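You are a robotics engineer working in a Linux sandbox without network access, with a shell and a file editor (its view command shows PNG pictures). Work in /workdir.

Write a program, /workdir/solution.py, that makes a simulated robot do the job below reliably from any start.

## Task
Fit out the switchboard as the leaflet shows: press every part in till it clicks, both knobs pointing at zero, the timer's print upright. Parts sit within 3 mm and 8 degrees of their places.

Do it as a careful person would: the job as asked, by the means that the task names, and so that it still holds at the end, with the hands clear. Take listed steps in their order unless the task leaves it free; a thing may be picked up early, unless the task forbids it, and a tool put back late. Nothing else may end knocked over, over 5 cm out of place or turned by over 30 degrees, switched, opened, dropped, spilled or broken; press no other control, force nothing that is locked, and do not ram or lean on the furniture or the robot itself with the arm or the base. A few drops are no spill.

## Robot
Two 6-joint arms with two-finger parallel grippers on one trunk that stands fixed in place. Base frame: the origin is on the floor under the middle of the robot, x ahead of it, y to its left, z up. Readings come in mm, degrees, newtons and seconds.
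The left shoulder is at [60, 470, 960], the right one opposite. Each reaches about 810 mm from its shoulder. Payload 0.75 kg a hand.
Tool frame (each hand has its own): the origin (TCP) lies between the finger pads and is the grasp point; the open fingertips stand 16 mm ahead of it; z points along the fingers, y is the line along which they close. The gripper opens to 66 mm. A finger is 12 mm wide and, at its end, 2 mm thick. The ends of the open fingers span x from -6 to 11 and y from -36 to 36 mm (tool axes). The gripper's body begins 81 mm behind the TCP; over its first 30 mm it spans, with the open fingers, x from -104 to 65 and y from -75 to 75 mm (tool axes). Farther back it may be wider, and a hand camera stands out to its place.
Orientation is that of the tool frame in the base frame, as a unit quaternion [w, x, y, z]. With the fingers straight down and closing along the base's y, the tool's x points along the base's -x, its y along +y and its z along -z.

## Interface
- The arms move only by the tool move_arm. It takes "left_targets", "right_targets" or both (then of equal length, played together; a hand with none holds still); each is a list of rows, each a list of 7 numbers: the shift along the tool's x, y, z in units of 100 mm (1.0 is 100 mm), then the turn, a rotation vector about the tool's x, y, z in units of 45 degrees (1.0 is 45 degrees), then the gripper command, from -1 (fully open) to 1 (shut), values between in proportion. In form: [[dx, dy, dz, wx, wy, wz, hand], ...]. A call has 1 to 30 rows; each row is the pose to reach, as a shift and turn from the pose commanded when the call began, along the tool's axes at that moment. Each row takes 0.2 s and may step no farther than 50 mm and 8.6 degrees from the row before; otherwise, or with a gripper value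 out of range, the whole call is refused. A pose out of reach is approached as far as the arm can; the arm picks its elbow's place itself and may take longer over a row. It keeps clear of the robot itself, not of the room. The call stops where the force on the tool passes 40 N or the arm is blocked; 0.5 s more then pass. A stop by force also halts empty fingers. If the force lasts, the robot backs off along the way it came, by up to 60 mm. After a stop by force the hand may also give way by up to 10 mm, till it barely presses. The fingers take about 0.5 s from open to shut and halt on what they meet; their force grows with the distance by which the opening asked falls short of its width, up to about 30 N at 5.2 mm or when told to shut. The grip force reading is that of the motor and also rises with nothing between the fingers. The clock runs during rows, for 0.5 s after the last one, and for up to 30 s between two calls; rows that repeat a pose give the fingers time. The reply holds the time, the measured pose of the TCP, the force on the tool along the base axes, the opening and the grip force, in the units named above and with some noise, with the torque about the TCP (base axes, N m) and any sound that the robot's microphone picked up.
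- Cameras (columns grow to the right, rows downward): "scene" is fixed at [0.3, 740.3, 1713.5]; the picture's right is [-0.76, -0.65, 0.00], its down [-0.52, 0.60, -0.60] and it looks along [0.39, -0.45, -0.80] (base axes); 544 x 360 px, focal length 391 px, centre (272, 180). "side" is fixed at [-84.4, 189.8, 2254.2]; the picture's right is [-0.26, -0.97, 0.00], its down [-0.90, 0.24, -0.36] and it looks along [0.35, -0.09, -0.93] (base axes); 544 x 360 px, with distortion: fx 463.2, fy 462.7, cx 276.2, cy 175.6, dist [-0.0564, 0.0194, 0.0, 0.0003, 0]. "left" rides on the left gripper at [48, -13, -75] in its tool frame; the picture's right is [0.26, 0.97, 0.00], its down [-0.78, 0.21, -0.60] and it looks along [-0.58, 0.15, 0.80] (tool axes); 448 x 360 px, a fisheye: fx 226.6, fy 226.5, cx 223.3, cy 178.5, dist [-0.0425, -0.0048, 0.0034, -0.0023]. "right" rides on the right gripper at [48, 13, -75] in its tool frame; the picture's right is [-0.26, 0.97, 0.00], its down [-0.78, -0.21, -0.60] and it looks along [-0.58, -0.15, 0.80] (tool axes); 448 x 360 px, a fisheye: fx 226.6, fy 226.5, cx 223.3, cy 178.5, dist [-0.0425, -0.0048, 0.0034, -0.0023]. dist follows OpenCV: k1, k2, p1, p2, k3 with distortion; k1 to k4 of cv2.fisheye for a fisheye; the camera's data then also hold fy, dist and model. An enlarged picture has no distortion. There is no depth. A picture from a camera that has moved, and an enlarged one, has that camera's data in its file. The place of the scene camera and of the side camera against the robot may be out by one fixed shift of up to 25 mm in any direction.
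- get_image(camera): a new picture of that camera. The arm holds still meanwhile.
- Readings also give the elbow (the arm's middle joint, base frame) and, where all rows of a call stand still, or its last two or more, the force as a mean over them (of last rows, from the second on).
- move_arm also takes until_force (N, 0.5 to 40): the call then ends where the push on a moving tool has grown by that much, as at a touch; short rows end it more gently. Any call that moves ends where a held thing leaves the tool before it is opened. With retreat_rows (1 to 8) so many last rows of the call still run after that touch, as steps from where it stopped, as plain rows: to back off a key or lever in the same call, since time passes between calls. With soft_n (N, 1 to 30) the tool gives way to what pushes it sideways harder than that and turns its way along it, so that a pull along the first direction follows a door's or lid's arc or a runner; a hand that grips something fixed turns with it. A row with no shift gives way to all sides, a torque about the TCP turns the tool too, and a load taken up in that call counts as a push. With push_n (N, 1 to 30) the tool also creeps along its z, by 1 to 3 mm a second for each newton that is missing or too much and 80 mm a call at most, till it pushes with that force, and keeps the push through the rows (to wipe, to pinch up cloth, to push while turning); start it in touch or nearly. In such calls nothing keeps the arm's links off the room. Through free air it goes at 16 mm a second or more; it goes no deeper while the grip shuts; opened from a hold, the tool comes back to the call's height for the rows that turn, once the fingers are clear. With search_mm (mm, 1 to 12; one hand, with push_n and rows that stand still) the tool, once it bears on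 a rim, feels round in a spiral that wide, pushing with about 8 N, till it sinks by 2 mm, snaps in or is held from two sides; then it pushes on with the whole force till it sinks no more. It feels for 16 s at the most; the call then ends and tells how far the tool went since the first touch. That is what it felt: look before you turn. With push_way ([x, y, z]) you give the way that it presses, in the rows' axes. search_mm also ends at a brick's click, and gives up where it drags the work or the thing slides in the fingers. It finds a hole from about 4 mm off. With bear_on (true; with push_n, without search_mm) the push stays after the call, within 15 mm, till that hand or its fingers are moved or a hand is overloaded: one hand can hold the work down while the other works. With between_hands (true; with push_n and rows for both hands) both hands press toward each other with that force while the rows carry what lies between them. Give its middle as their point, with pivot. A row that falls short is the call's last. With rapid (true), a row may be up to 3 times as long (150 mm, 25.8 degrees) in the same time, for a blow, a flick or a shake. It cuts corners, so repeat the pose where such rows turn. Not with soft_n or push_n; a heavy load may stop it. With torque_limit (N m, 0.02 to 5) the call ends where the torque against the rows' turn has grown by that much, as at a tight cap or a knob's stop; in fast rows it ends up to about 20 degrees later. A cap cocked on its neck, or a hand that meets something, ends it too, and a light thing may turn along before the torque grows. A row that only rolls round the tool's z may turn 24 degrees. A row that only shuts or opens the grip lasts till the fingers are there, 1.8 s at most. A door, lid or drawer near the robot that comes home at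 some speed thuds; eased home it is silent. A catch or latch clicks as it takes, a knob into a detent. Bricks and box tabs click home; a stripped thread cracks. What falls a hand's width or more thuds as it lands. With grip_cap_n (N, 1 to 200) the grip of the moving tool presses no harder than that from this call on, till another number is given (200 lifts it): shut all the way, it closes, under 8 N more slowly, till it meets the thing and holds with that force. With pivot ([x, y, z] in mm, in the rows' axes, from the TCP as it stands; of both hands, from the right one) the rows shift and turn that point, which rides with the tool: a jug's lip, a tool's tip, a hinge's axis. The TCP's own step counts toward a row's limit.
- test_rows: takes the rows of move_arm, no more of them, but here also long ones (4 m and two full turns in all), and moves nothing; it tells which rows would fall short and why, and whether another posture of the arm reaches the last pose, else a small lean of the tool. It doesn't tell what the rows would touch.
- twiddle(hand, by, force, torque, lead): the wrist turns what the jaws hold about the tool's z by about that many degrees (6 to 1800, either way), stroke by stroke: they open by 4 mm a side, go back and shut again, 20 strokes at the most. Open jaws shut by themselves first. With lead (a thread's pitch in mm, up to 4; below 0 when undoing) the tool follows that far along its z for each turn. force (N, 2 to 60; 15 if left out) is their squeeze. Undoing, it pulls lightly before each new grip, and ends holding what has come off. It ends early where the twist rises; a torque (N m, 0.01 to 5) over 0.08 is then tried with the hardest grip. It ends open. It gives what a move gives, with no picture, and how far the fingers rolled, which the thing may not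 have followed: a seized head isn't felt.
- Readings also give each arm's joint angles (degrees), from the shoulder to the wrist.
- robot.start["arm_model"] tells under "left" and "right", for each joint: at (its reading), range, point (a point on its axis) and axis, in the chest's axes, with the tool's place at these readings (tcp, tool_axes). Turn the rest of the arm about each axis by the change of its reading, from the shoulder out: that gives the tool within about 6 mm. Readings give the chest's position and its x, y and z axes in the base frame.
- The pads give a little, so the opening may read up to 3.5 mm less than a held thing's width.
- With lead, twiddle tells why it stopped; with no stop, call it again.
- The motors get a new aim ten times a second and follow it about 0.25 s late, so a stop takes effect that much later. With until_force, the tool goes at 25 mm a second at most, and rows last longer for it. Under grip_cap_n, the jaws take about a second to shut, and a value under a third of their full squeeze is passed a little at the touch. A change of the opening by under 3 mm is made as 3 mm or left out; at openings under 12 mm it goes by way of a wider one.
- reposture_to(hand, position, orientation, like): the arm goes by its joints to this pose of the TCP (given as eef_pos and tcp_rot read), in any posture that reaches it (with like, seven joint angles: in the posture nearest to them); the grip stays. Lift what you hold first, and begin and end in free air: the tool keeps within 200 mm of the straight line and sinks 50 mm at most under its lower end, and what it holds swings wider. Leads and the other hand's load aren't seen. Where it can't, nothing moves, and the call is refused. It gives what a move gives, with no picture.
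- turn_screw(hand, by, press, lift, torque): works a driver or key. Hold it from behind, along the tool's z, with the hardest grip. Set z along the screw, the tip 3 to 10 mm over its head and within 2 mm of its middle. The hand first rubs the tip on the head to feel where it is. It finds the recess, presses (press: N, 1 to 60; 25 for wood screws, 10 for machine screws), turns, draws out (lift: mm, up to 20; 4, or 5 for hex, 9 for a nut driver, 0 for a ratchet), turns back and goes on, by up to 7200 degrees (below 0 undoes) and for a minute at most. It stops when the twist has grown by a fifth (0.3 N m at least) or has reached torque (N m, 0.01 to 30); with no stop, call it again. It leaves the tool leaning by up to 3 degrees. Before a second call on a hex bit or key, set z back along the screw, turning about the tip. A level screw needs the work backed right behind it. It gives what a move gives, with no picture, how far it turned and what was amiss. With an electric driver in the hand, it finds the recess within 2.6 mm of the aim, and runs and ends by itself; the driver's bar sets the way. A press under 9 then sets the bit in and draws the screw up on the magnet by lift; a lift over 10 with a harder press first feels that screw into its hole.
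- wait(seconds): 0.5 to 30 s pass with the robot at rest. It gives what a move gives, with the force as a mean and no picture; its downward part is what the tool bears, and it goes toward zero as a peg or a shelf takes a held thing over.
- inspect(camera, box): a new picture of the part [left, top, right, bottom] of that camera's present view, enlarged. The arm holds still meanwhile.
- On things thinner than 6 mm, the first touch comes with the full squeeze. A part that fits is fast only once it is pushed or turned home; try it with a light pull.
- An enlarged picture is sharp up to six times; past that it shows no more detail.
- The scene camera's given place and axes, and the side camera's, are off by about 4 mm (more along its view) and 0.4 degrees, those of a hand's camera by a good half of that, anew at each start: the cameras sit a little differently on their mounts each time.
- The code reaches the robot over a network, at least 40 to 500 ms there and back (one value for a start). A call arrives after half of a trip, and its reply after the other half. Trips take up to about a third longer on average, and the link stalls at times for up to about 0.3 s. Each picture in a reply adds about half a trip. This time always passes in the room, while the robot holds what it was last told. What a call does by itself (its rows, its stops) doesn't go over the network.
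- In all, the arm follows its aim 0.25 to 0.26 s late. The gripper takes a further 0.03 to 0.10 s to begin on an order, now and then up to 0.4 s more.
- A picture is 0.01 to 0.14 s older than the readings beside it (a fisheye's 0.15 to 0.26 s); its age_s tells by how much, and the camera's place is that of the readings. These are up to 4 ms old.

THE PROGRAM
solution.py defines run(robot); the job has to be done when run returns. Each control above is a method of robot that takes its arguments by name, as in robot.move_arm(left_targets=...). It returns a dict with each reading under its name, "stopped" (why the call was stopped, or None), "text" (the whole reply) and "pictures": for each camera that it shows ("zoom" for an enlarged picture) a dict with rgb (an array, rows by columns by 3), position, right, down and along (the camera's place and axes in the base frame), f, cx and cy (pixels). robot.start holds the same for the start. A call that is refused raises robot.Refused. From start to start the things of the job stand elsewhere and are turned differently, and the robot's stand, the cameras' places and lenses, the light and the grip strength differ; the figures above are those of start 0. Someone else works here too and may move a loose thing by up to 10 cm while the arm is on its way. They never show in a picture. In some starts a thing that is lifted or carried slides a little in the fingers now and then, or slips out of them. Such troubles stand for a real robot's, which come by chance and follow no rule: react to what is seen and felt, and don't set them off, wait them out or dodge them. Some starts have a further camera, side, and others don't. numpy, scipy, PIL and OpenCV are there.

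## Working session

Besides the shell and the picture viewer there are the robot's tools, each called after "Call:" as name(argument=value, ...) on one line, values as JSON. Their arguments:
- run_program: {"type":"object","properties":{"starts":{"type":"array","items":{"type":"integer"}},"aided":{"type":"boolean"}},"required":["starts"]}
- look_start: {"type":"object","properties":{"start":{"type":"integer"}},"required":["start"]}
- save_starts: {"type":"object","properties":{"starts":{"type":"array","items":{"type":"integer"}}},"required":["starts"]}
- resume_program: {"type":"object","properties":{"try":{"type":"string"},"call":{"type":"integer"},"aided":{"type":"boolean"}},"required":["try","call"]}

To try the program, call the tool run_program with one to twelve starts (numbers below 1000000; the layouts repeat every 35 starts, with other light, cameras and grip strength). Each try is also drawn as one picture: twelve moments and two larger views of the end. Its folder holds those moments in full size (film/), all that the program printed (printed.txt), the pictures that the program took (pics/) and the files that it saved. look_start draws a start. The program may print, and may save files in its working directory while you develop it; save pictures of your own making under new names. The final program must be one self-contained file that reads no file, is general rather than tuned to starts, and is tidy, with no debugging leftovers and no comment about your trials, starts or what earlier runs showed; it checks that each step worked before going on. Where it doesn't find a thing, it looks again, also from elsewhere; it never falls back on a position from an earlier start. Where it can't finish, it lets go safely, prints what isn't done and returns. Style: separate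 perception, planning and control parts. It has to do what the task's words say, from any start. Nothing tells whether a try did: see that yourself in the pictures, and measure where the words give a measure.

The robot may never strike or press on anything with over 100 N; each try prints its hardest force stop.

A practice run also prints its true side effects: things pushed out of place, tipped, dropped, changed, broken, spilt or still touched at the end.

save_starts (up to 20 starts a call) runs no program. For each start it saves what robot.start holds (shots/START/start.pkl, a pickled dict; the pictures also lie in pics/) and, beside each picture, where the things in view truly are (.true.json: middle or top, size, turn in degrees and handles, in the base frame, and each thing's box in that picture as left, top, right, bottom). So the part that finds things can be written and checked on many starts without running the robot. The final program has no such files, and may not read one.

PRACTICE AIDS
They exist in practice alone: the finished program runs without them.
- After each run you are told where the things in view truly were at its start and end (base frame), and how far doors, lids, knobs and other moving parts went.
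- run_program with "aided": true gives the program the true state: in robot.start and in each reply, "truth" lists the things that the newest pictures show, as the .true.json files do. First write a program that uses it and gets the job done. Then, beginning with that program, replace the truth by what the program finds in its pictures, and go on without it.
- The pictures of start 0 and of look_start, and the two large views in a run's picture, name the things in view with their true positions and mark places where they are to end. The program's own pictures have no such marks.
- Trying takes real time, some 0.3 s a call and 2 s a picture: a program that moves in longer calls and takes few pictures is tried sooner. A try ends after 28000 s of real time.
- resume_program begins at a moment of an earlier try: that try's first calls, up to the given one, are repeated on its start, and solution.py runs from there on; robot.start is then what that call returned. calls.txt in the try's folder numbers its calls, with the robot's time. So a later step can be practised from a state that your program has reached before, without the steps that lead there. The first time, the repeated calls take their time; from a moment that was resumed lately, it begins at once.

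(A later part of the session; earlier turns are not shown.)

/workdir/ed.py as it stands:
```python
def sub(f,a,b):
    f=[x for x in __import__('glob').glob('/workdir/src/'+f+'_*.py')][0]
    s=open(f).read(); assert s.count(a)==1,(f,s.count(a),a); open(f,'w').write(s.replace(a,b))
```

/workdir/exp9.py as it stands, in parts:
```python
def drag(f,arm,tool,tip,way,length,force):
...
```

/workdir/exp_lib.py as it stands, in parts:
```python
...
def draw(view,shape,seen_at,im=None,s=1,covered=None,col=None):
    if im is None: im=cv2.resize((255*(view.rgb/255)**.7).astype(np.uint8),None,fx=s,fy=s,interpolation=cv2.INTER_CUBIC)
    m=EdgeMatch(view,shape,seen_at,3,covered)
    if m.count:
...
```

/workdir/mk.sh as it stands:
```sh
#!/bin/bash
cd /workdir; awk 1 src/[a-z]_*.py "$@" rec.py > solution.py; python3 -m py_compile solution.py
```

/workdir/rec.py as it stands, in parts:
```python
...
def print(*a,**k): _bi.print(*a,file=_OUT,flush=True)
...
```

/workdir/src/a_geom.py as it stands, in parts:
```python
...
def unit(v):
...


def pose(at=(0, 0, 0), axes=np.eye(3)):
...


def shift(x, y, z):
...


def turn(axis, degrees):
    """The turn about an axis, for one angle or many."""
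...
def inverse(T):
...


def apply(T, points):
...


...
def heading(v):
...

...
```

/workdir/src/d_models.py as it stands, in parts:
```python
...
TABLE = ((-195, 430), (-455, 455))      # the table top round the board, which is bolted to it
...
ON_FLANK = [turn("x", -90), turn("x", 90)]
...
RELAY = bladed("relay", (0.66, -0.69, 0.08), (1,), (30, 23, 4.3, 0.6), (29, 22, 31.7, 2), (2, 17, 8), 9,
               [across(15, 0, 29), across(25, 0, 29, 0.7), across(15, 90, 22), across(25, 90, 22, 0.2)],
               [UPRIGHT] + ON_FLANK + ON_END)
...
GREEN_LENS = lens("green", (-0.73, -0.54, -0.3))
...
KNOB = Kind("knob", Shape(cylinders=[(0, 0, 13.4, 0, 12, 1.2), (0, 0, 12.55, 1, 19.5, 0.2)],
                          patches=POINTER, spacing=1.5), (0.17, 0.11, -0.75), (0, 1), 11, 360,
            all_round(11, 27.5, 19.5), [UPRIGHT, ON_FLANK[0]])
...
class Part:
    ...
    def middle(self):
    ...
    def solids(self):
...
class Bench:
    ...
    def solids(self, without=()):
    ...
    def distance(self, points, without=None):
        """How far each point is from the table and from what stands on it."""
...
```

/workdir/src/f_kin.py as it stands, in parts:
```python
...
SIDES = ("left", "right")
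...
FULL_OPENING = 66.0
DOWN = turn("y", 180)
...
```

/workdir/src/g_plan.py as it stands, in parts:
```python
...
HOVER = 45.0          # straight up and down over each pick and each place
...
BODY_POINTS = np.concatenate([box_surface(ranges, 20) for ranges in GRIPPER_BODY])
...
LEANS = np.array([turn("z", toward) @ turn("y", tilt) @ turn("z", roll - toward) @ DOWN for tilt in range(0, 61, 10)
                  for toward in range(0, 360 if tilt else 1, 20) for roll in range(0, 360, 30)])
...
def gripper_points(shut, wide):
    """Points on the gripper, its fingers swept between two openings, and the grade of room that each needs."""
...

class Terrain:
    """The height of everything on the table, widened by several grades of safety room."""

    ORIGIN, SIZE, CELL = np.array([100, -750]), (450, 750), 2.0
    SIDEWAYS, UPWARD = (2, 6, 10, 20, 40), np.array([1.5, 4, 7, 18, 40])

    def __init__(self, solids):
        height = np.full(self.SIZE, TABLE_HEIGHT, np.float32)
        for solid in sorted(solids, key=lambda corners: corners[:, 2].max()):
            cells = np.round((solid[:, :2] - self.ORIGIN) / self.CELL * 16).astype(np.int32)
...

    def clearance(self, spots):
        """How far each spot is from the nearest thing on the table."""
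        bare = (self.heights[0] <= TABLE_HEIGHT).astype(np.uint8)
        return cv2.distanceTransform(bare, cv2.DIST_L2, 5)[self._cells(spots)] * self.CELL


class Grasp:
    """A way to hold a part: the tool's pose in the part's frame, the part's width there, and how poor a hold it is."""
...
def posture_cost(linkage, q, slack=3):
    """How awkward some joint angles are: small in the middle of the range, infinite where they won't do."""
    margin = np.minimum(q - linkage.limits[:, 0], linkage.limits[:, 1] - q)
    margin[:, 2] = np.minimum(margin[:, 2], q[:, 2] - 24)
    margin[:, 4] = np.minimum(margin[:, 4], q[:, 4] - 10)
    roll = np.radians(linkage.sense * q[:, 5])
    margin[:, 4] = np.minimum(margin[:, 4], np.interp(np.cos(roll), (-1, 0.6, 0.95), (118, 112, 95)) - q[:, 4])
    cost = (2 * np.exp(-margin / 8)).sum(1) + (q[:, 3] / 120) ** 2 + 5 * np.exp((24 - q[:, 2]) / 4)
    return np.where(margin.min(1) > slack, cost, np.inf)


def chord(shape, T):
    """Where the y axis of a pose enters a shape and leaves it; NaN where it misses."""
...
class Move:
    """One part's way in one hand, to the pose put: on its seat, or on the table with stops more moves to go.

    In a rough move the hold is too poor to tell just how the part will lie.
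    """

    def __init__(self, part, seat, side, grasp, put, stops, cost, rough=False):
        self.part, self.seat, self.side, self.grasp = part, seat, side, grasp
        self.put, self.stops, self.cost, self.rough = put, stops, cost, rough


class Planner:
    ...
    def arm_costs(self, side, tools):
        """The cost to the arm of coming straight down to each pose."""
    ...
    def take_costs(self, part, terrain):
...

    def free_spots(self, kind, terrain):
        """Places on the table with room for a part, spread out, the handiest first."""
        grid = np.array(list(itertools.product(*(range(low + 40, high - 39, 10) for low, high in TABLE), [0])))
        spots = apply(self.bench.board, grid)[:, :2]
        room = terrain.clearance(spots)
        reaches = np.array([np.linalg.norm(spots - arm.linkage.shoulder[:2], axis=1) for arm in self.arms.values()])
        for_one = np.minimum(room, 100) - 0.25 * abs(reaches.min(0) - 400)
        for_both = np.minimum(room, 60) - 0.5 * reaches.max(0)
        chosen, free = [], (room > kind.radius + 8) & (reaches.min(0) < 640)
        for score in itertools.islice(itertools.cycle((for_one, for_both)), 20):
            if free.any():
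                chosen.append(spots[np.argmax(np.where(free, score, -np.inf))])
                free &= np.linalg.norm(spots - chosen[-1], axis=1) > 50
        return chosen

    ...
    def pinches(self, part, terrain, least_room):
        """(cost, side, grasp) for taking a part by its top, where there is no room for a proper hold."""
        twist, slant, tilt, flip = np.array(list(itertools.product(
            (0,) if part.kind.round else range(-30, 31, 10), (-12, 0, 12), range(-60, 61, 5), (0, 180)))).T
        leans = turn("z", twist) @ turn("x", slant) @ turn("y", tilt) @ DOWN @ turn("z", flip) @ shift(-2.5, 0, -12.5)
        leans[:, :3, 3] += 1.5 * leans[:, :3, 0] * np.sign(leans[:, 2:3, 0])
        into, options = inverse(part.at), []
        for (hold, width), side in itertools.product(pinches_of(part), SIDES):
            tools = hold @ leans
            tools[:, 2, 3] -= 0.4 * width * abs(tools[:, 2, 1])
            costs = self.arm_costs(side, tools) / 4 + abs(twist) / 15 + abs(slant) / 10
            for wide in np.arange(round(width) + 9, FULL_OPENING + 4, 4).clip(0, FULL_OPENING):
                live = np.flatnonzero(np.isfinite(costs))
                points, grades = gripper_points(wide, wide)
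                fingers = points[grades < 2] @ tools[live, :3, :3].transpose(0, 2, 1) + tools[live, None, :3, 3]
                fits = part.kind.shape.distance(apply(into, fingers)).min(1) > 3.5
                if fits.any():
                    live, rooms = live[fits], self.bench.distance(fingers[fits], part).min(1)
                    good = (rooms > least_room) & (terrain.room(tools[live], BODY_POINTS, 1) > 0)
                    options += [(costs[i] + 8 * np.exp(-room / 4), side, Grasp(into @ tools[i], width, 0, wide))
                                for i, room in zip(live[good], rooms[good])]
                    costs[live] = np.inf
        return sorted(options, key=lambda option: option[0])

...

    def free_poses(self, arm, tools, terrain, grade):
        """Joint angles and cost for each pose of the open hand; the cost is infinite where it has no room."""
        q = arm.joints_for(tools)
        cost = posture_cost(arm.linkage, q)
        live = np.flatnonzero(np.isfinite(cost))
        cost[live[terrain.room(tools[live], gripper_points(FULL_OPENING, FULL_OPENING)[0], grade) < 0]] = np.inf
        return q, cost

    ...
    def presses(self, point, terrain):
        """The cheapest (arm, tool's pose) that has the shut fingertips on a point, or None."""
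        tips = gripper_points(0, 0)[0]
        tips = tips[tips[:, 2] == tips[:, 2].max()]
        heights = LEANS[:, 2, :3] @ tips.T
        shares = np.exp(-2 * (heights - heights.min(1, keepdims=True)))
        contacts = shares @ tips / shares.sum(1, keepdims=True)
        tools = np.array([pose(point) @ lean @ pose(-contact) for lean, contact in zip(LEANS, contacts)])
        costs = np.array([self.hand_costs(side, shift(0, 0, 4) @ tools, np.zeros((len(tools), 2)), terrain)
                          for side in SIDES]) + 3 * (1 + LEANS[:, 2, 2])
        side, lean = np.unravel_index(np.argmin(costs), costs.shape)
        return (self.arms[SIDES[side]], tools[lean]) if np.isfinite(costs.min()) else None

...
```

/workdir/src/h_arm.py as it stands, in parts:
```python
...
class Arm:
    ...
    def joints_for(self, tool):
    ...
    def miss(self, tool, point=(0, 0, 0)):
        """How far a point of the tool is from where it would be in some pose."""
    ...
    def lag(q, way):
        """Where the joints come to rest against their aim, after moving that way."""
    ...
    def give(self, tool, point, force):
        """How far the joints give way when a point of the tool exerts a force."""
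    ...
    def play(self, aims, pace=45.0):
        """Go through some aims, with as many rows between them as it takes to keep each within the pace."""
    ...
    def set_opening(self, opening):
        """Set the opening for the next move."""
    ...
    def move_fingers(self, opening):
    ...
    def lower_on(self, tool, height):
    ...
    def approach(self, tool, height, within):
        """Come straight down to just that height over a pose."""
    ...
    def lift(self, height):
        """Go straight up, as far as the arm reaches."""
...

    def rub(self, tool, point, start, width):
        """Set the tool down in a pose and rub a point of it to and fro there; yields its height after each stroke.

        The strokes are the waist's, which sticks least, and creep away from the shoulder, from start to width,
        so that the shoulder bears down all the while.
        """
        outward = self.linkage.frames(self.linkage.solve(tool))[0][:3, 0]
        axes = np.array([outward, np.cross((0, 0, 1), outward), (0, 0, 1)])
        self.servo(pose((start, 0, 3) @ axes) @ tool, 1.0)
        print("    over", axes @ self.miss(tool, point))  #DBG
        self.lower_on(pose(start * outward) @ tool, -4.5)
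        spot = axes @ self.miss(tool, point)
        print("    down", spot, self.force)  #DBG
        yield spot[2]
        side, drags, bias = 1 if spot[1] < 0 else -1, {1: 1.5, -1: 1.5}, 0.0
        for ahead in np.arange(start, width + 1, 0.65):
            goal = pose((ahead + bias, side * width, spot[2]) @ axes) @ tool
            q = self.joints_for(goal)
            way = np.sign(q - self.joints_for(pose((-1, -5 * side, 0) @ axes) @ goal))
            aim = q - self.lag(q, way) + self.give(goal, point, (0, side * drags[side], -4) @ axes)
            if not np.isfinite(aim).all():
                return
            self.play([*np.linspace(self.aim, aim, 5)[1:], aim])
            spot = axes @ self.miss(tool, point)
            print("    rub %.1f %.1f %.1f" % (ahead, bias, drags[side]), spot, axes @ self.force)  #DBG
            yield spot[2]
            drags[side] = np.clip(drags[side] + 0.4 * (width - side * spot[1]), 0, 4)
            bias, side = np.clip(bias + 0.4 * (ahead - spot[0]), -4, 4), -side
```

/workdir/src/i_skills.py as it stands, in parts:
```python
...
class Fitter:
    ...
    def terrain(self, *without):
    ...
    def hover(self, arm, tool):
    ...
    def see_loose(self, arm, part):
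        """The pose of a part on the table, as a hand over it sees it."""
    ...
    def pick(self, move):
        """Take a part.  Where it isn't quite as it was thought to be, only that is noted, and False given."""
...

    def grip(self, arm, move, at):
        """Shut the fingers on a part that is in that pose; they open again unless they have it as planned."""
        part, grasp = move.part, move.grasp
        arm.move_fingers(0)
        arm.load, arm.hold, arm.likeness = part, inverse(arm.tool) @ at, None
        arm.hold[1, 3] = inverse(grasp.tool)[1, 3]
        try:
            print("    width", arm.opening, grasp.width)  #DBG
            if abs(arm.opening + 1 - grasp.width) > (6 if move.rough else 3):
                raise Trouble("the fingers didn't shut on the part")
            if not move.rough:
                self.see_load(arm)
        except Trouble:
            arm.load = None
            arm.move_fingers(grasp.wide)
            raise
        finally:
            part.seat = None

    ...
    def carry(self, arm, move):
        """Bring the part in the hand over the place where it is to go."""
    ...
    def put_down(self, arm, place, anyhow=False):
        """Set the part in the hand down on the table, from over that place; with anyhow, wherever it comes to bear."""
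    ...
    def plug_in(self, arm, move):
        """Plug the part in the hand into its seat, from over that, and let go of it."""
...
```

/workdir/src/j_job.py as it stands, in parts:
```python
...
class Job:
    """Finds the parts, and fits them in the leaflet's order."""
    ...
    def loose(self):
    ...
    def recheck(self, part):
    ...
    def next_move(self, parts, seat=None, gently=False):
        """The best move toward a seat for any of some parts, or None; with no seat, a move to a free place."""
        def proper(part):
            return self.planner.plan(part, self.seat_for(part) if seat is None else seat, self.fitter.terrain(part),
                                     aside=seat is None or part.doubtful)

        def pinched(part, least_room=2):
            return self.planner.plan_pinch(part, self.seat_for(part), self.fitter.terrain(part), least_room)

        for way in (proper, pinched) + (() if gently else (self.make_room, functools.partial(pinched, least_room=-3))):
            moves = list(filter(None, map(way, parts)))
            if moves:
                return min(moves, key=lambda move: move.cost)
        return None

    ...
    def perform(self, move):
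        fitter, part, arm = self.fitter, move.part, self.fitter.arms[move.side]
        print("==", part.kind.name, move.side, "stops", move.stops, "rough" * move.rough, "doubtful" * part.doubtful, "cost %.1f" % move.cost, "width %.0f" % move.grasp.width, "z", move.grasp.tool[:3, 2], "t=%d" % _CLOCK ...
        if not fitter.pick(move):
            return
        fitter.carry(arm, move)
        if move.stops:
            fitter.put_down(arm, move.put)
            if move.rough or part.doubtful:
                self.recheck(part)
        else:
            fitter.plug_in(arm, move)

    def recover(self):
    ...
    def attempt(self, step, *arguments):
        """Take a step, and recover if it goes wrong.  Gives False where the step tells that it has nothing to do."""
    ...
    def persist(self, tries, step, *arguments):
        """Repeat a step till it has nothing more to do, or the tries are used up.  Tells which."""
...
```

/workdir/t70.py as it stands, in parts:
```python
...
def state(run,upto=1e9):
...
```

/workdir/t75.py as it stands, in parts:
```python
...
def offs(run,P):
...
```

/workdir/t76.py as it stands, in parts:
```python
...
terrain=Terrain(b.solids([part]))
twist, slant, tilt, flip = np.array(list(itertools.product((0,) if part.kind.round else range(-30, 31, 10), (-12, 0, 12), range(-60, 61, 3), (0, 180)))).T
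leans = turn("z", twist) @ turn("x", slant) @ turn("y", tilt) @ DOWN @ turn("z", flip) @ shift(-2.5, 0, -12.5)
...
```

View /workdir/runs/027_start21/film.png

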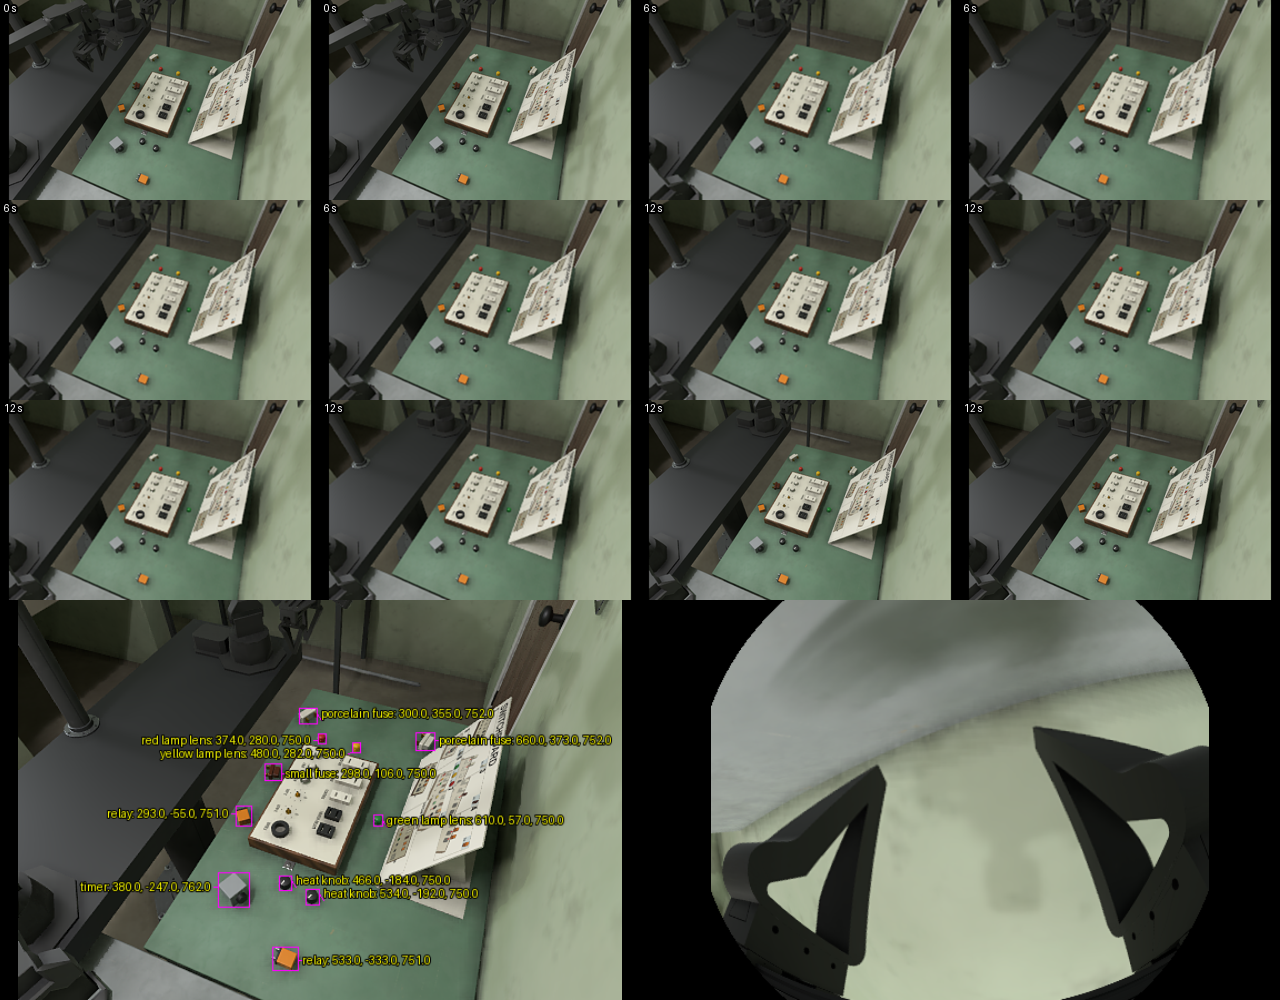

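```bash
cd /workdir && cat > edit5.py <<'E'
from ed import sub
sub('g','''    cost = (2 * np.exp(-margin / 8)).sum(1) + (q[:, 3] / 120) ** 2 + 5 * np.exp((24 - q[:, 2]) / 4)
''','''    cost = (2 * np.exp(-margin / 8)).sum(1) + (q[:, 3] / 120) ** 2 + 5 * np.exp((24 - q[:, 2]) / 4)
    margin[:, 1] *= 3       # the shoulder may come close to its end, though at a price
    cost += 4 * np.exp(-margin[:, 1].clip(0) / 5)
''')
sub('g','''class Terrain:
''','''def tips_down(leans, opening=0):
    """Poses of the tool, leaning in these ways, that have the lowest spot of the fingertips at the origin."""
    tips = gripper_points(opening, opening)[0]
    tips = tips[tips[:, 2] == tips[:, 2].max()]
    heights = leans[:, 2, :3] @ tips.T
    shares = np.exp(-2 * (heights - heights.min(1, keepdims=True)))
    return np.array([lean @ pose(-spot) for lean, spot in zip(leans, shares @ tips / shares.sum(1, keepdims=True))])


class Terrain:
''')
sub('g','''        tips = gripper_points(0, 0)[0]
        tips = tips[tips[:, 2] == tips[:, 2].max()]
        heights = LEANS[:, 2, :3] @ tips.T
        shares = np.exp(-2 * (heights - heights.min(1, keepdims=True)))
        contacts = shares @ tips / shares.sum(1, keepdims=True)
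        tools = np.array([pose(point) @ lean @ pose(-contact) for lean, contact in zip(LEANS, contacts)])
''','''        tools = pose(point) @ tips_down(LEANS)
''')
sub('g','''                    good = (rooms > least_room) & (terrain.room(tools[live], BODY_POINTS, 1) > 0)
                    options += [(costs[i] + 8 * np.exp(-room / 4), side, Grasp(into @ tools[i], width, 0, wide))
                                for i, room in zip(live[good], rooms[good])]
''','''                    costs[live] += terrain.crowding(tools[live], BODY_POINTS) + 8 * np.exp(-rooms / 4)
                    options += [(costs[i], side, Grasp(into @ tools[i], width, 0, wide))
                                for i in live[(rooms > least_room) & np.isfinite(costs[live])]]
''')
sub('g','''    def clearance(self, spots):
''','''    def crowding(self, poses, points):
        """For each pose, a cost that grows as the points that ride on it run short of room; infinite at none."""
        rooms = np.array(self.room(poses, points, 0, 1, 2))
        return np.where(rooms[0] > 0, np.clip(-rooms[1:] / 4, 0, 2).sum(0), np.inf)

    def clearance(self, spots):
''')
sub('g','range(-60, 61, 5), (0, 180)))).T','range(-60, 61, 3), (0, 180)))).T')
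sub('g','''    In a rough move the hold is too poor to tell just how the part will lie.
    """

    def __init__(self, part, seat, side, grasp, put, stops, cost, rough=False):
        self.part, self.seat, self.side, self.grasp = part, seat, side, grasp
        self.put, self.stops, self.cost, self.rough = put, stops, cost, rough
''','''    In a rough move the hold is too poor to tell just how the part will lie.  In a drag the
    fingertips only bear on its top.
    """

    def __init__(self, part, seat, side, grasp, put, stops, cost, rough=False, drag=False):
        self.part, self.seat, self.side, self.grasp = part, seat, side, grasp
        self.put, self.stops, self.cost, self.rough, self.drag = put, stops, cost, rough, drag
''')
sub('g','''    def free_spots(self, kind, terrain):
''','''    def reaches(self, spots):
        """How far each spot is from each shoulder (rows)."""
        return np.array([np.linalg.norm(spots - arm.linkage.shoulder[:2], axis=1) for arm in self.arms.values()])

    def free_spots(self, kind, terrain):
''')
sub('g','''        room = terrain.clearance(spots)
        reaches = np.array([np.linalg.norm(spots - arm.linkage.shoulder[:2], axis=1) for arm in self.arms.values()])
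''','''        room, reaches = terrain.clearance(spots), self.reaches(spots)
''')
sub('g','''    def free_poses(self, arm, tools, terrain, grade):
''','''    def slides(self, part, terrain):
        """For each direction in which a part can slide: the shifts along its way, and how much handier each leaves it."""
        corners = apply(part.at, part.kind.shape.corners)
        least = min(self.bench.distance(corners + (0, 0, 2), part).min(), 4) - 0.5
        for direction in range(0, 360, 10):
            shifts = apply(turn("z", direction), [(length, 0, 0) for length in range(0, 121, 10)])
            spots, on_board = part.middle + shifts, apply(inverse(self.bench.board), part.middle + shifts)
            inside = np.all([np.clip(on_board[:, i], low + 30, high - 30) == on_board[:, i]
                             for i, (low, high) in enumerate(TABLE)], axis=0)
            free = self.bench.distance(corners + (0, 0, 2) + shifts[:, None], part).min(1) > least
            handy = terrain.clearance(spots).clip(0, 60) - 0.7 * self.reaches(spots[:, :2]).min(0).clip(500)
            count = np.cumprod(free & (inside | ~inside[0])).sum()
            if count > 1:
                yield shifts[:count], handy[:count] - handy[0]

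    def plan_drag(self, part, seat, terrain):
        """A drag that brings a part to where it is handier, or None."""
        opening = 14 * part.kind.round      # a round part is steadier between two fingertips
        points = gripper_points(opening, opening)[0]
        top = pose(part.middle) @ shift(0, 0, chord(part.kind.shape, inverse(part.at) @ pose(part.middle) @ ON_FLANK[1])[1])
        slides, moves = list(self.slides(part, terrain)), []
        for side in SIDES:
            away = heading((part.middle - self.arms[side].linkage.shoulder)[:2])
            aside, tilt, roll = np.array(list(itertools.product(
                range(-30, 31, 15), range(0, 46, 2), range(0, 360, 180 if opening else 20)))).T
            tools = top @ tips_down(turn("z", away + aside) @ turn("y", -tilt) @ turn("z", roll) @ DOWN, opening)
            costs = self.arm_costs(side, tools) + terrain.crowding(tools, points)
            for tool in tools[np.argsort(costs)[:min(np.isfinite(costs).sum(), 12)]]:
                for shifts, gains in slides:
                    way = np.array([pose(by) @ tool for by in shifts])
                    costs = np.maximum.accumulate(self.arm_costs(side, way) + terrain.crowding(way, points))
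                    costs = np.where(gains > 12, costs - gains / 12 + np.arange(len(way)) / 4, np.inf)
                    moves.append(Move(part, seat, side, Grasp(inverse(part.at) @ tool, opening, 0),
                                      pose(shifts[np.argmin(costs)]) @ part.at, 1, costs.min(), rough=True, drag=True))
        return min((move for move in moves if np.isfinite(move.cost)), key=lambda move: move.cost, default=None)

    def free_poses(self, arm, tools, terrain, grade):
''')
sub('h','''    def rub(self, tool, point, start, width):
''','''    def draw(self, tool, point, by, force):
        """Draw a point of the tool along from a pose, pressing down with it; yields its shift after each stretch."""
        last = self.joints_for(tool)
        for share in np.linspace(0, 1, int(np.linalg.norm(by) / 10) + 2)[1:]:
            goal = pose(share * by) @ tool
            q = self.joints_for(goal)
            aim = q - self.lag(q, np.sign(q - last)) + self.give(goal, point, force * (0.4 * unit(by) - (0, 0, 1)))
            self.play([*np.linspace(self.aim, aim, 5)[1:], aim])
            print("    draw", self.miss(goal, point), self.force)  #DBG
            yield self.miss(tool, point)
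            last = q

    def rub(self, tool, point, start, width):
''')
sub('i','''    def grip(self, arm, move, at):
''','''    def drag(self, move):
        """Drag a part along the table, for as long as the fingertips stay on its top."""
        arm, part, tips = self.arms[move.side], move.part, (2.5, 0, 16)
        arm.set_opening(FULL_OPENING)
        self.hover(arm, part.at @ move.grasp.tool)
        tool = pose(apply(self.see_loose(arm, part), part.kind.middle) - part.middle) @ part.at @ move.grasp.tool
        arm.move_fingers(move.grasp.width)
        arm.approach(tool, 6, 1.2)
        arm.lower_on(tool, -3)
        start, top = part.at, np.clip(arm.miss(tool, tips)[2], -1, 2)
        print("    on top", arm.miss(tool, tips), arm.force)  #DBG
        for moved in arm.draw(shift(0, 0, top) @ tool, tips, (move.put - start)[:3, 3], 5):
            part.at = shift(*moved[:2], 0) @ start
            if abs(moved[2]) > 6:
                break
        arm.lift(HOVER)

    def grip(self, arm, move, at):
''')
sub('j','''        for way in (proper, pinched) + (() if gently else (self.make_room, functools.partial(pinched, least_room=-3))):
''','''        def dragged(part):
            return self.planner.plan_drag(part, seat, self.fitter.terrain(part)) if part.seat is None else None

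        last_resorts = (self.make_room, dragged, functools.partial(pinched, least_room=-3))
        for way in (proper, pinched) + (() if gently else last_resorts):
''')
sub('j','''        if not fitter.pick(move):
            return
        fitter.carry(arm, move)
        if move.stops:
            fitter.put_down(arm, move.put)
            if move.rough or part.doubtful:
                self.recheck(part)
        else:
            fitter.plug_in(arm, move)
''','''        if move.drag:
            fitter.drag(move)
        elif fitter.pick(move):
            fitter.carry(arm, move)
            if not move.stops:
                fitter.plug_in(arm, move)
                return
            fitter.put_down(arm, move.put)
        else:
            return
        if move.rough or part.doubtful:
            self.recheck(part)
''')
sub('j','"rough" * move.rough, "doubtful" * part.doubtful,','"rough" * move.rough, "drag" * move.drag, "doubtful" * int(part.doubtful),')
E
python3 edit5.py; cat > t77.py <<'E'
from t75 import *
import time
for run,kind in (('025_20',RELAY),('026_21',GREEN_LENS),('026_32',RELAY),('026_26',RELAY)):
    b,P=state(run,12 if '32' in run else 14); offs(run,P); p=max([p for p in b.parts if p.kind is kind and p.middle[1]>-60],key=lambda p:p.middle[0])
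    b.calibration.B[2,3]=780
    T=Terrain(b.solids([p])); print(run,p.middle,P.take_costs(p,T).min()); t0=time.time()
    o=P.pinches(p,T,2)
    if o:
        t=p.at@o[0][2].tool; print('  pinch',len(o),'%.1f'%o[0][0],o[0][1],'w',o[0][2].width,o[0][2].wide,'z',t[:3,2],'y',t[:3,1],P.arms[o[0][1]].joints_for(t),T.room(t[None],BODY_POINTS,0,1,2))
    print('  %.1fs'%(time.time()-t0)); t0=time.time()
    m=P.plan_drag(p,None,T)
    if m:
        t=p.at@m.grasp.tool; print('  drag %.1f'%m.cost,m.side,(m.put-p.at)[:3,3],'z',t[:3,2],'y',t[:3,1],t[:3,3],P.arms[m.side].joints_for(t),T.room(t[None],gripper_points(m.grasp.width,m.grasp.width)[0],0,1,2),'%.1fs'%(time.time()-t0))
        p.at=m.put; o=P.pinches(p,T,2); print('  then',P.take_costs(p,T).min(),o and o[0][0])
E
python3 t77.py
```

```text
025_20 [605.24  -1.9  751.59] inf
  3.5s
  drag 2.2 right [   0. -100.    0.] z [ 0.49  0.42 -0.77] y [ 0.13 -0.9  -0.41] [599.46  -8.11 776.41] [  41.25   65.95   42.96    0.62   30.2  -141.77] [array([3.89]), array([1.39]), array([-3.92])] 0.7s
  then inf 4.0607780004072485
026_21 [614.8   48.9  749.71] inf
  pinch 1 7.3 left w 22.5 35.0 z [ 0.5  -0.18 -0.85] y [-0.   -0.98  0.21] [  40.54   68.88   37.82  -18.55   46.47 -127.78] [array([2.98]), array([0.48]), array([-2.52])]
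  0.5s
  drag 2.8 left [  0. 120.   0.] z [ 0.42 -0.32 -0.85] y [0.6 0.8 0. ] [613.09  50.19 776.74] [37.2  66.91 38.85 -3.   44.74  0.2 ] [array([2.54]), array([0.04]), array([-2.96])] 0.4s
  then 1.6388131604278606 0.5656784807990557
026_32 [537.68  12.41 751.56] inf
  pinch 13 5.1 left w 35.75 65.0 z [ 0.27 -0.25 -0.93] y [-0.18 -0.96  0.21] [  44.1    66.1    38.4    -1.48   54.88 -144.6 ] [array([35.84]), array([33.34]), array([29.58])]
  10.1s
  drag -0.2 left [30.78 84.57  0.  ] z [ 0.14 -0.48 -0.87] y [ 0.27  0.86 -0.43] [541.94  18.13 778.55] [38.1  62.12 46.93 21.92 49.08 12.08] [array([16.67]), array([7.87]), array([-2.52])] 0.7s
  then 3.6341551555238594 0.27781696452626525
026_26 [629.1  -45.26 751.36] inf
  pinch 99 4.0 right w 28.75 46.0 z [ 0.29  0.51 -0.81] y [ 0.87 -0.5   0.  ] [ 32.46  68.01  39.67  21.69  41.72 134.3 ] [array([35.43]), array([32.93]), array([29.93])]
  2.3s
  drag -0.3 right [ -20.84 -118.18    0.  ] z [ 0.49  0.37 -0.79] y [0.73 0.32 0.61] [621.74 -50.35 775.68] [38.37 64.67 45.96 -3.14 30.38 97.36] [array([10.99]), array([6.53]), array([3.53])] 0.6s
  then 1.1009582037851517 0.2836552041028801
```

```bash
cd /workdir && cat > edit6.py <<'E'
from ed import sub
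sub('i','''            if abs(arm.opening + 1 - grasp.width) > (6 if move.rough else 3):
''','''            least, most = (-6, 14) if move.rough else (-3, 3)
            if not least < arm.opening + 1 - grasp.width < most:
''')
sub('e','(0, 0, KNOB.top))[2] < 0.2:','(0, 0, KNOB.top))[2] < 0.33:')
E
python3 edit6.py; cat > exp10.py <<'E'
def do(self):
    f=self.fitter
    self.persist(2,self.get_bearings)
    def one(part):
        move=self.planner.plan_drag(part,None,f.terrain(part))
        if not move: print('no drag',part.kind.name); return
        m=part.middle; self.perform(move)
        n=min([p for p in self.bench.parts if p.kind is part.kind],key=lambda p:np.linalg.norm(p.middle-apply(move.put,part.kind.middle)),default=None)
        print('  WANTED',apply(move.put,part.kind.middle)-m,'MOVED',n and n.middle-m,'z',n and n.at[:3,2])
    for part in sorted(self.loose(),key=lambda p:-p.middle[0]): self.attempt(one,part)
Job.do=do
E
./mk.sh exp10.py
```

```text
(no output)
```

Call:
run_program(starts=[20,21,8], aided=true)

```text
start 20: the program ran to its end; ended at 376 s after 202 calls; force stops 0; side effects: none; picture: runs/028_start20/film.png
truly, at the start (base frame, mm): porcelain fuse middle [310.0, 110.0, 752.0], turned 126.0 degrees; porcelain fuse middle [493.0, 326.0, 752.0], turned -10.0 degrees; small fuse middle [631.0, 234.0, 750.0], turned -95.0 degrees; relay middle [602.0, 7.0, 751.0], turned 134.0 degrees; relay middle [609.0, -231.0, 751.0], turned -168.0 degrees; timer middle [289.0, -272.0, 762.0], turned 68.0 degrees; red lamp lens middle [309.0, 331.0, 750.0], turned -49.0 degrees; yellow lamp lens middle [348.0, 387.0, 750.0], turned -64.0 degrees; green lamp lens middle [564.0, 159.0, 750.0], turned 31.0 degrees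; heat knob middle [576.0, -285.0, 750.0], turned -111.0 degrees; heat knob middle [575.0, -350.0, 750.0], turned -17.0 degrees
truly, at the end (base frame, mm): porcelain fuse middle [309.0, 112.0, 753.0], turned 126.0 degrees; porcelain fuse middle [493.0, 326.0, 752.0], turned -10.0 degrees; small fuse middle [591.0, 322.0, 751.0], turned -88.0 degrees; relay middle [606.0, -95.0, 751.0], turned 133.0 degrees; relay middle [507.0, -269.0, 751.0], turned -166.0 degrees; timer middle [289.0, -272.0, 762.0], turned 68.0 degrees; red lamp lens middle [309.0, 331.0, 750.0], turned -49.0 degrees; yellow lamp lens middle [348.0, 387.0, 750.0], turned -64.0 degrees; green lamp lens middle [564.0, 159.0, 750.0], turned 31.0 degrees; heat knob middle [536.0, -315.0, 750.0], turned -104.0 degrees; heat knob middle [546.0, -344.0, 750.0], turned -17.0 degrees

start 21: the program ran to its end; ended at 348 s after 181 calls; force stops 0; side effects: none; picture: runs/028_start21/film.png
truly, at the start (base frame, mm): porcelain fuse middle [660.0, 373.0, 752.0], turned -12.0 degrees; porcelain fuse middle [300.0, 355.0, 752.0], turned 157.0 degrees; small fuse middle [298.0, 106.0, 750.0], turned 14.0 degrees; relay middle [293.0, -55.0, 751.0], turned -49.0 degrees; relay middle [533.0, -333.0, 751.0], turned 0.0 degrees; timer middle [380.0, -247.0, 762.0], turned -25.0 degrees; red lamp lens middle [374.0, 280.0, 750.0], turned 8.0 degrees; yellow lamp lens middle [480.0, 282.0, 750.0], turned 47.0 degrees; green lamp lens middle [610.0, 57.0, 750.0], turned -78.0 degrees; heat knob middle [466.0, -184.0, 750.0], turned 166.0 degrees; heat knob middle [534.0, -192.0, 750.0], turned 157.0 degrees
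truly, at the end (base frame, mm): porcelain fuse middle [664.0, 372.0, 753.0], turned -12.0 degrees; porcelain fuse middle [300.0, 355.0, 752.0], turned 157.0 degrees; small fuse middle [298.0, 106.0, 750.0], turned 14.0 degrees; relay middle [293.0, -55.0, 751.0], turned -49.0 degrees; relay middle [533.0, -333.0, 751.0], turned 0.0 degrees; timer middle [380.0, -247.0, 762.0], turned -25.0 degrees; red lamp lens middle [374.0, 280.0, 750.0], turned 8.0 degrees; yellow lamp lens middle [487.0, 299.0, 750.0], turned 46.0 degrees; green lamp lens middle [619.0, 75.0, 750.0], turned -83.0 degrees; heat knob middle [462.0, -201.0, 750.0], turned 165.0 degrees; heat knob middle [515.0, -249.0, 750.0], turned 156.0 degrees; switchboard leaflet middle [757.0, 91.0, 873.0], turned -91.0 degrees

start 8: the program ran to its end; ended at 383 s after 192 calls; force stops 0; side effects: none; picture: runs/028_start8/film.png
truly, at the start (base frame, mm): porcelain fuse middle [584.0, 191.0, 752.0], turned 30.0 degrees; porcelain fuse middle [361.0, 265.0, 752.0], turned 116.0 degrees; small fuse middle [445.0, 217.0, 750.0], turned -137.0 degrees; relay middle [300.0, -2.0, 751.0], turned 67.0 degrees; relay middle [584.0, -334.0, 751.0], turned 64.0 degrees; timer middle [367.0, -404.0, 762.0], turned -45.0 degrees; red lamp lens middle [660.0, 262.0, 750.0], turned -117.0 degrees; yellow lamp lens middle [599.0, -80.0, 750.0], turned 22.0 degrees; green lamp lens middle [488.0, 332.0, 750.0], turned -147.0 degrees; heat knob middle [524.0, -321.0, 750.0], turned 179.0 degrees; heat knob middle [443.0, -367.0, 750.0], turned -161.0 degrees
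truly, at the end (base frame, mm): porcelain fuse middle [576.0, 200.0, 752.0], turned 28.0 degrees; porcelain fuse middle [361.0, 265.0, 752.0], turned 116.0 degrees; small fuse middle [445.0, 217.0, 750.0], turned -137.0 degrees; relay middle [294.0, -20.0, 751.0], turned 67.0 degrees; relay middle [562.0, -395.0, 751.0], turned 64.0 degrees; timer middle [367.0, -404.0, 762.0], turned -45.0 degrees; red lamp lens middle [610.0, 272.0, 750.0], turned -123.0 degrees; yellow lamp lens middle [587.0, -142.0, 750.0], turned 13.0 degrees; green lamp lens middle [488.0, 332.0, 750.0], turned -147.0 degrees; heat knob middle [524.0, -321.0, 750.0], turned 179.0 degrees; heat knob middle [443.0, -367.0, 750.0], turned -161.0 degrees; switchboard leaflet middle [740.0, -82.0, 873.0], turned -93.0 degrees
```

```bash
cd /workdir && for s in 20 21 8; do echo S$s; grep -A300 -m1 "^==" runs/028_start$s/out.txt | grep -v "study\|Not done\| see " | sed -E 's/    draw \[([^]]*)\].*/d[\1]/; s/ +/ /g' | tr '\n' ' ' | sed 's/==/\n==/g; s/stops 1 rough drag//g' | cut -c1-420; echo; done
```

```text
S20

== small fuse left  cost -2.9 width 0 z [-0.4 0.9 0.1] t=172  TROUBLE the part isn't where it was c84 
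== relay right  cost -1.5 width 0 z [ 0.1 1. -0.3] t=182  on top [1.5 1.6 0.5] [0.2 0.3 3. ] d[-1.8 -0.4 -1.8] d[-1.6 -0.7 -1.7] d[-0.4 0.1 -1.7] d[-1.5 -0.6 -1.6] d[-1.5 -0.5 -1.6] d[-1.8 -0.2 -1.5] d[-2.3 -0.5 -1.4] d[-1.3 0.4 -1.7] d[-2.1 -0.2 -1.5] d[-1.9 0.2 -1.4] d[-1.2 -0.1 -1.5] d[-2.3 -0.3 -1.4]  WANTED [-103.4 -37.6 0. ] MOVED [-102.7 -36.4 0.3] z [-1. -0.2 0. ] 
== relay right  cost 2.2 width 0 z [ 0.6 0.8 -0. ] t=228  on top [-1.2 -0.5 -0.8] [-2.5 -2.7 8. ] d[ 2. -2.8 0.2] d[ 1.4 -3.6 -0.1] d[ 1.4 -4.5 -0.1] d[ 1.1 -4. -0.4] d[ 1.2 -4.7 -0. ] d[ 1. -3.2 -0.2] d[ 0.5 -4.2 -0.4] d[ 0.6 -3.8 -0.2] d[ 0.3 -3.2 -0.2] d[ 1.2 -2. -0.3] d[ 1.2 -3.3 -0.5]  WANTED [ 0. -100. 0.] MOVED [ 1.9 -101.6 0. ] z [-0.7 0.7 -0. ] 
== knob right  cost -1.3 width 14 z [ 0.1 0.1 -1. ] t=268  on top [ 0.2 -0.9 -0.5] [-0.2 -0.2 5.7] d[ 0. -0.7 0. ] d[-1.2 -0.5 -0.1] d[-0.1 -0.3 -0.2] d[-0.7 -1.4 -0.2] d[-1.7 -1.8 -0. ] d[-1.3 0.3 0.1] d[-2.5 -0.9 -2. ] d[-5.2 -2.9 -6.8]  WANTED [-76.6 -64.3 0. ] MOVED [ -0.7 -65.7 -0.1] z [-0. 0. 1.] 
== knob right  cost -0.7 width 14 z [ 0.1 -0.1 -1. ] t=300  on top [ 1.3 -0.6 -0.1] [-7.1 -2. 4.8] d[-1.2 -0.3 -0. ] d[-1.1 0.4 0.2] d[-1.1 0.2 0.2] d[0.4 0.6 0.1]  WANTED [-29.5 5.2 0. ] MOVED [-28.8 6. 0. ] z [0. 0. 1.] no drag green lens no drag porcelain fuse no drag yellow lens no drag red lens 
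== porcelain fuse left  cost -1.3 width 0 z [-0. 1. 0.] t=328  on top [-1. -0. 0.7] [ 0.7 -0.4 13.2] d[-1.4 -0.2 -0.4] d[-2. 4.2 -5.4] d[-1.7 4.1 -6. ] d[-1.5 3.7 -4.8] d[-1.4 3.5 -4.1]  WANTED [-20. 34.6 0. ] MOVED [186.3 214.6 -0.2] z [ 1. -0.2 0. ] no drag timer calls 202 robot time 376.0 real 209 cpu 34 

S21

== porcelain fuse left  cost -3.5 width 0 z [-0. 0.9 0.3] t=190  on top [ 0.8 -0.8 1.4] [-6.1 1.4 3.4] d[-2.2 -1.1 -0.7] d[-5.1 1.3 -8.3]  WANTED [-112.8 41. 0. ] MOVED [ 4.2 -0.9 0.4] z [ 1. -0.2 -0.2] 
== green lens left  cost 2.8 width 14 z [ 0.4 -0.3 -0.9] t=220  on top [0.6 0.6 2.5] [-13. 10.1 4.3] d[ 2.6 4.5 -0.2] d[ 1.7 4.2 -0.9] d[ 0.2 6.1 -5.9] d[ -0.8 8.4 -10.9]  WANTED [ 0. 120. 0.] MOVED [ 8.9 18.2 0. ] z [-0. 0. 1.] 
== knob right  cost -1.4 width 14 z [-0.1 0.1 -1. ] t=251  on top [1.2 0.8 0.3] [-1.8 0.1 3.4] d[ 0.8 -2.4 -0.1] d[ 0.9 -1.1 -0.4] d[ 0.8 -2.3 -0.2] d[ 0.6 -1.6 -0.3] d[-0.4 -1.7 -0.1] d[-0.5 -2. -0.1] d[ 0.5 -1.8 -0.4]  WANTED [-20.5 -56.4 0. ] MOVED [-20. -55.7 0.2] z [0. 0. 1.] no drag relay 
== yellow lens left  cost -0.6 width 14 z [ 0. -0. -1.] t=290  on top [ 1. -0.7 0. ] [ 3.5 -1. 5.2] d[1.5 3.9 0.2] d[1.6 3.7 0.6] d[1.4 3.9 1. ]  WANTED [ 6.8 18.8 0. ] MOVED [ 6.9 17.3 0. ] z [-0. 0. 1.] 
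== knob right  cost -1.1 width 14 z [-0. 0. -1.] t=319  on top [-1.6 -0.5 -0.4] [-5.9 -4.2 7.9] d[-0.6 -0.5 0.2] d[-0.4 -1.6 0.3] d[ 0.9 -1.1 0.2]  WANTED [ -6.8 -18.8 0. ] MOVED [ -3.8 -17.7 0.1] z [0. 0. 1.] no drag red lens no drag timer no drag porcelain fuse no drag small fuse no drag relay calls 181 robot time 347.9 real 193 cpu 32 

S8

== red lens left  cost -3.3 width 14 z [ 0.4 -0. -0.9] t=185  on top [2.9 0. 3.1] [ 3.4 -0.9 3.2] d[-0.7 0.5 1.1] d[ 0.4 -0. 1.3] d[-0.9 -1.1 1.4] d[ 0.3 -0.8 1.5] d[-0.7 -1. 1.6] d[-0.2 -0.6 1.4] d[-2.2 0. -3.1] d[-5. 2.3 -9.6]  WANTED [-118.2 20.8 0. ] MOVED [-49.6 10.6 -0. ] z [-0. -0. 1.] 
== yellow lens right  cost 0.4 width 14 z [ 0.4 0. -0.9] t=221  on top [0.3 2.2 1.1] [3.4 3.5 3.3] d[ 1.6 -5.6 -0.8] d[ 1.8 -5.1 -1.1] d[ 1.7 -4.9 -1.1] d[ 1.3 -6.2 -0.8] d[ 0.3 -5.6 -1.2] d[ 0.6 -6.1 -1. ] d[ 0.6 -8.7 -6.3]  WANTED [ 0. -120. 0.] MOVED [-13.3 -63.9 -0. ] z [ 0. -0. 1.] 
== porcelain fuse left  cost -2.6 width 0 z [0.2 1. 0.1] t=262  on top [0.6 0. 2.6] [-8.6 4.8 8.8] d[-1. 0.4 0.8] d[-0.6 0.9 0.8] d[-1.1 1.5 1. ] d[ 0.3 -0.1 1. ] d[-0.6 1.9 -0.3] d[-3.6 4.4 -8.5]  WANTED [-64.3 76.6 0. ] MOVED [-225. 77.3 -0.1] z [-0.4 0.9 -0. ] 
== relay right  cost -1.3 width 0 z [0.1 1. 0.1] t=307  on top [2.6 0.5 1.2] [ 5.3 1. 11.6] d[ 3. -2.4 0.6] d[ 1. -2.4 0.7] d[ 0.7 -2.6 0.5] d[ 0.8 -2.5 0.5] d[ 0.7 -2.2 0.4] d[ 0.1 -2.2 0.6] d[ 0.3 -3.3 0.5]  WANTED [-20.5 -56.4 0. ] MOVED [-22. -61. 0.1] z [0.5 0.9 0. ] no drag knob no drag green lens no drag small fuse no drag knob no drag porcelain fuse no drag timer 
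== relay right  cost -1.1 width 0 z [-0. 1. 0.1] t=350  on top [0.2 0.6 1. ] [-4.6 -8.4 10.1] d[0.4 0.2 0.4] d[-0.1 -1. 0.4] d[ 0.3 -0.5 0.5]  WANTED [ -6.8 -18.8 0. ] MOVED [ -6. -18.8 -0.1] z [ 0.4 0.9 -0. ] calls 192 robot time 382.9 real 216 cpu 32 
```

```bash
cd /workdir && cat mk.sh && wc -l src/*.py rec.py && ls runs | tail -20
```

```text
#!/bin/bash
cd /workdir; awk 1 src/[a-z]_*.py "$@" rec.py > solution.py; python3 -m py_compile solution.py
    68 src/a_geom.py
   122 src/b_shape.py
   131 src/c_view.py
   210 src/d_models.py
   348 src/e_find.py
   158 src/f_kin.py
   432 src/g_plan.py
   257 src/h_arm.py
   386 src/i_skills.py
   197 src/j_job.py
    51 rec.py
  2360 total
024_start14
024_start15
025_start1
025_start13
025_start15
025_start18
025_start19
025_start20
026_start17
026_start21
026_start26
026_start27
026_start32
026_start33
026_start6
027_start21
027_start26
028_start20
028_start21
028_start8
```

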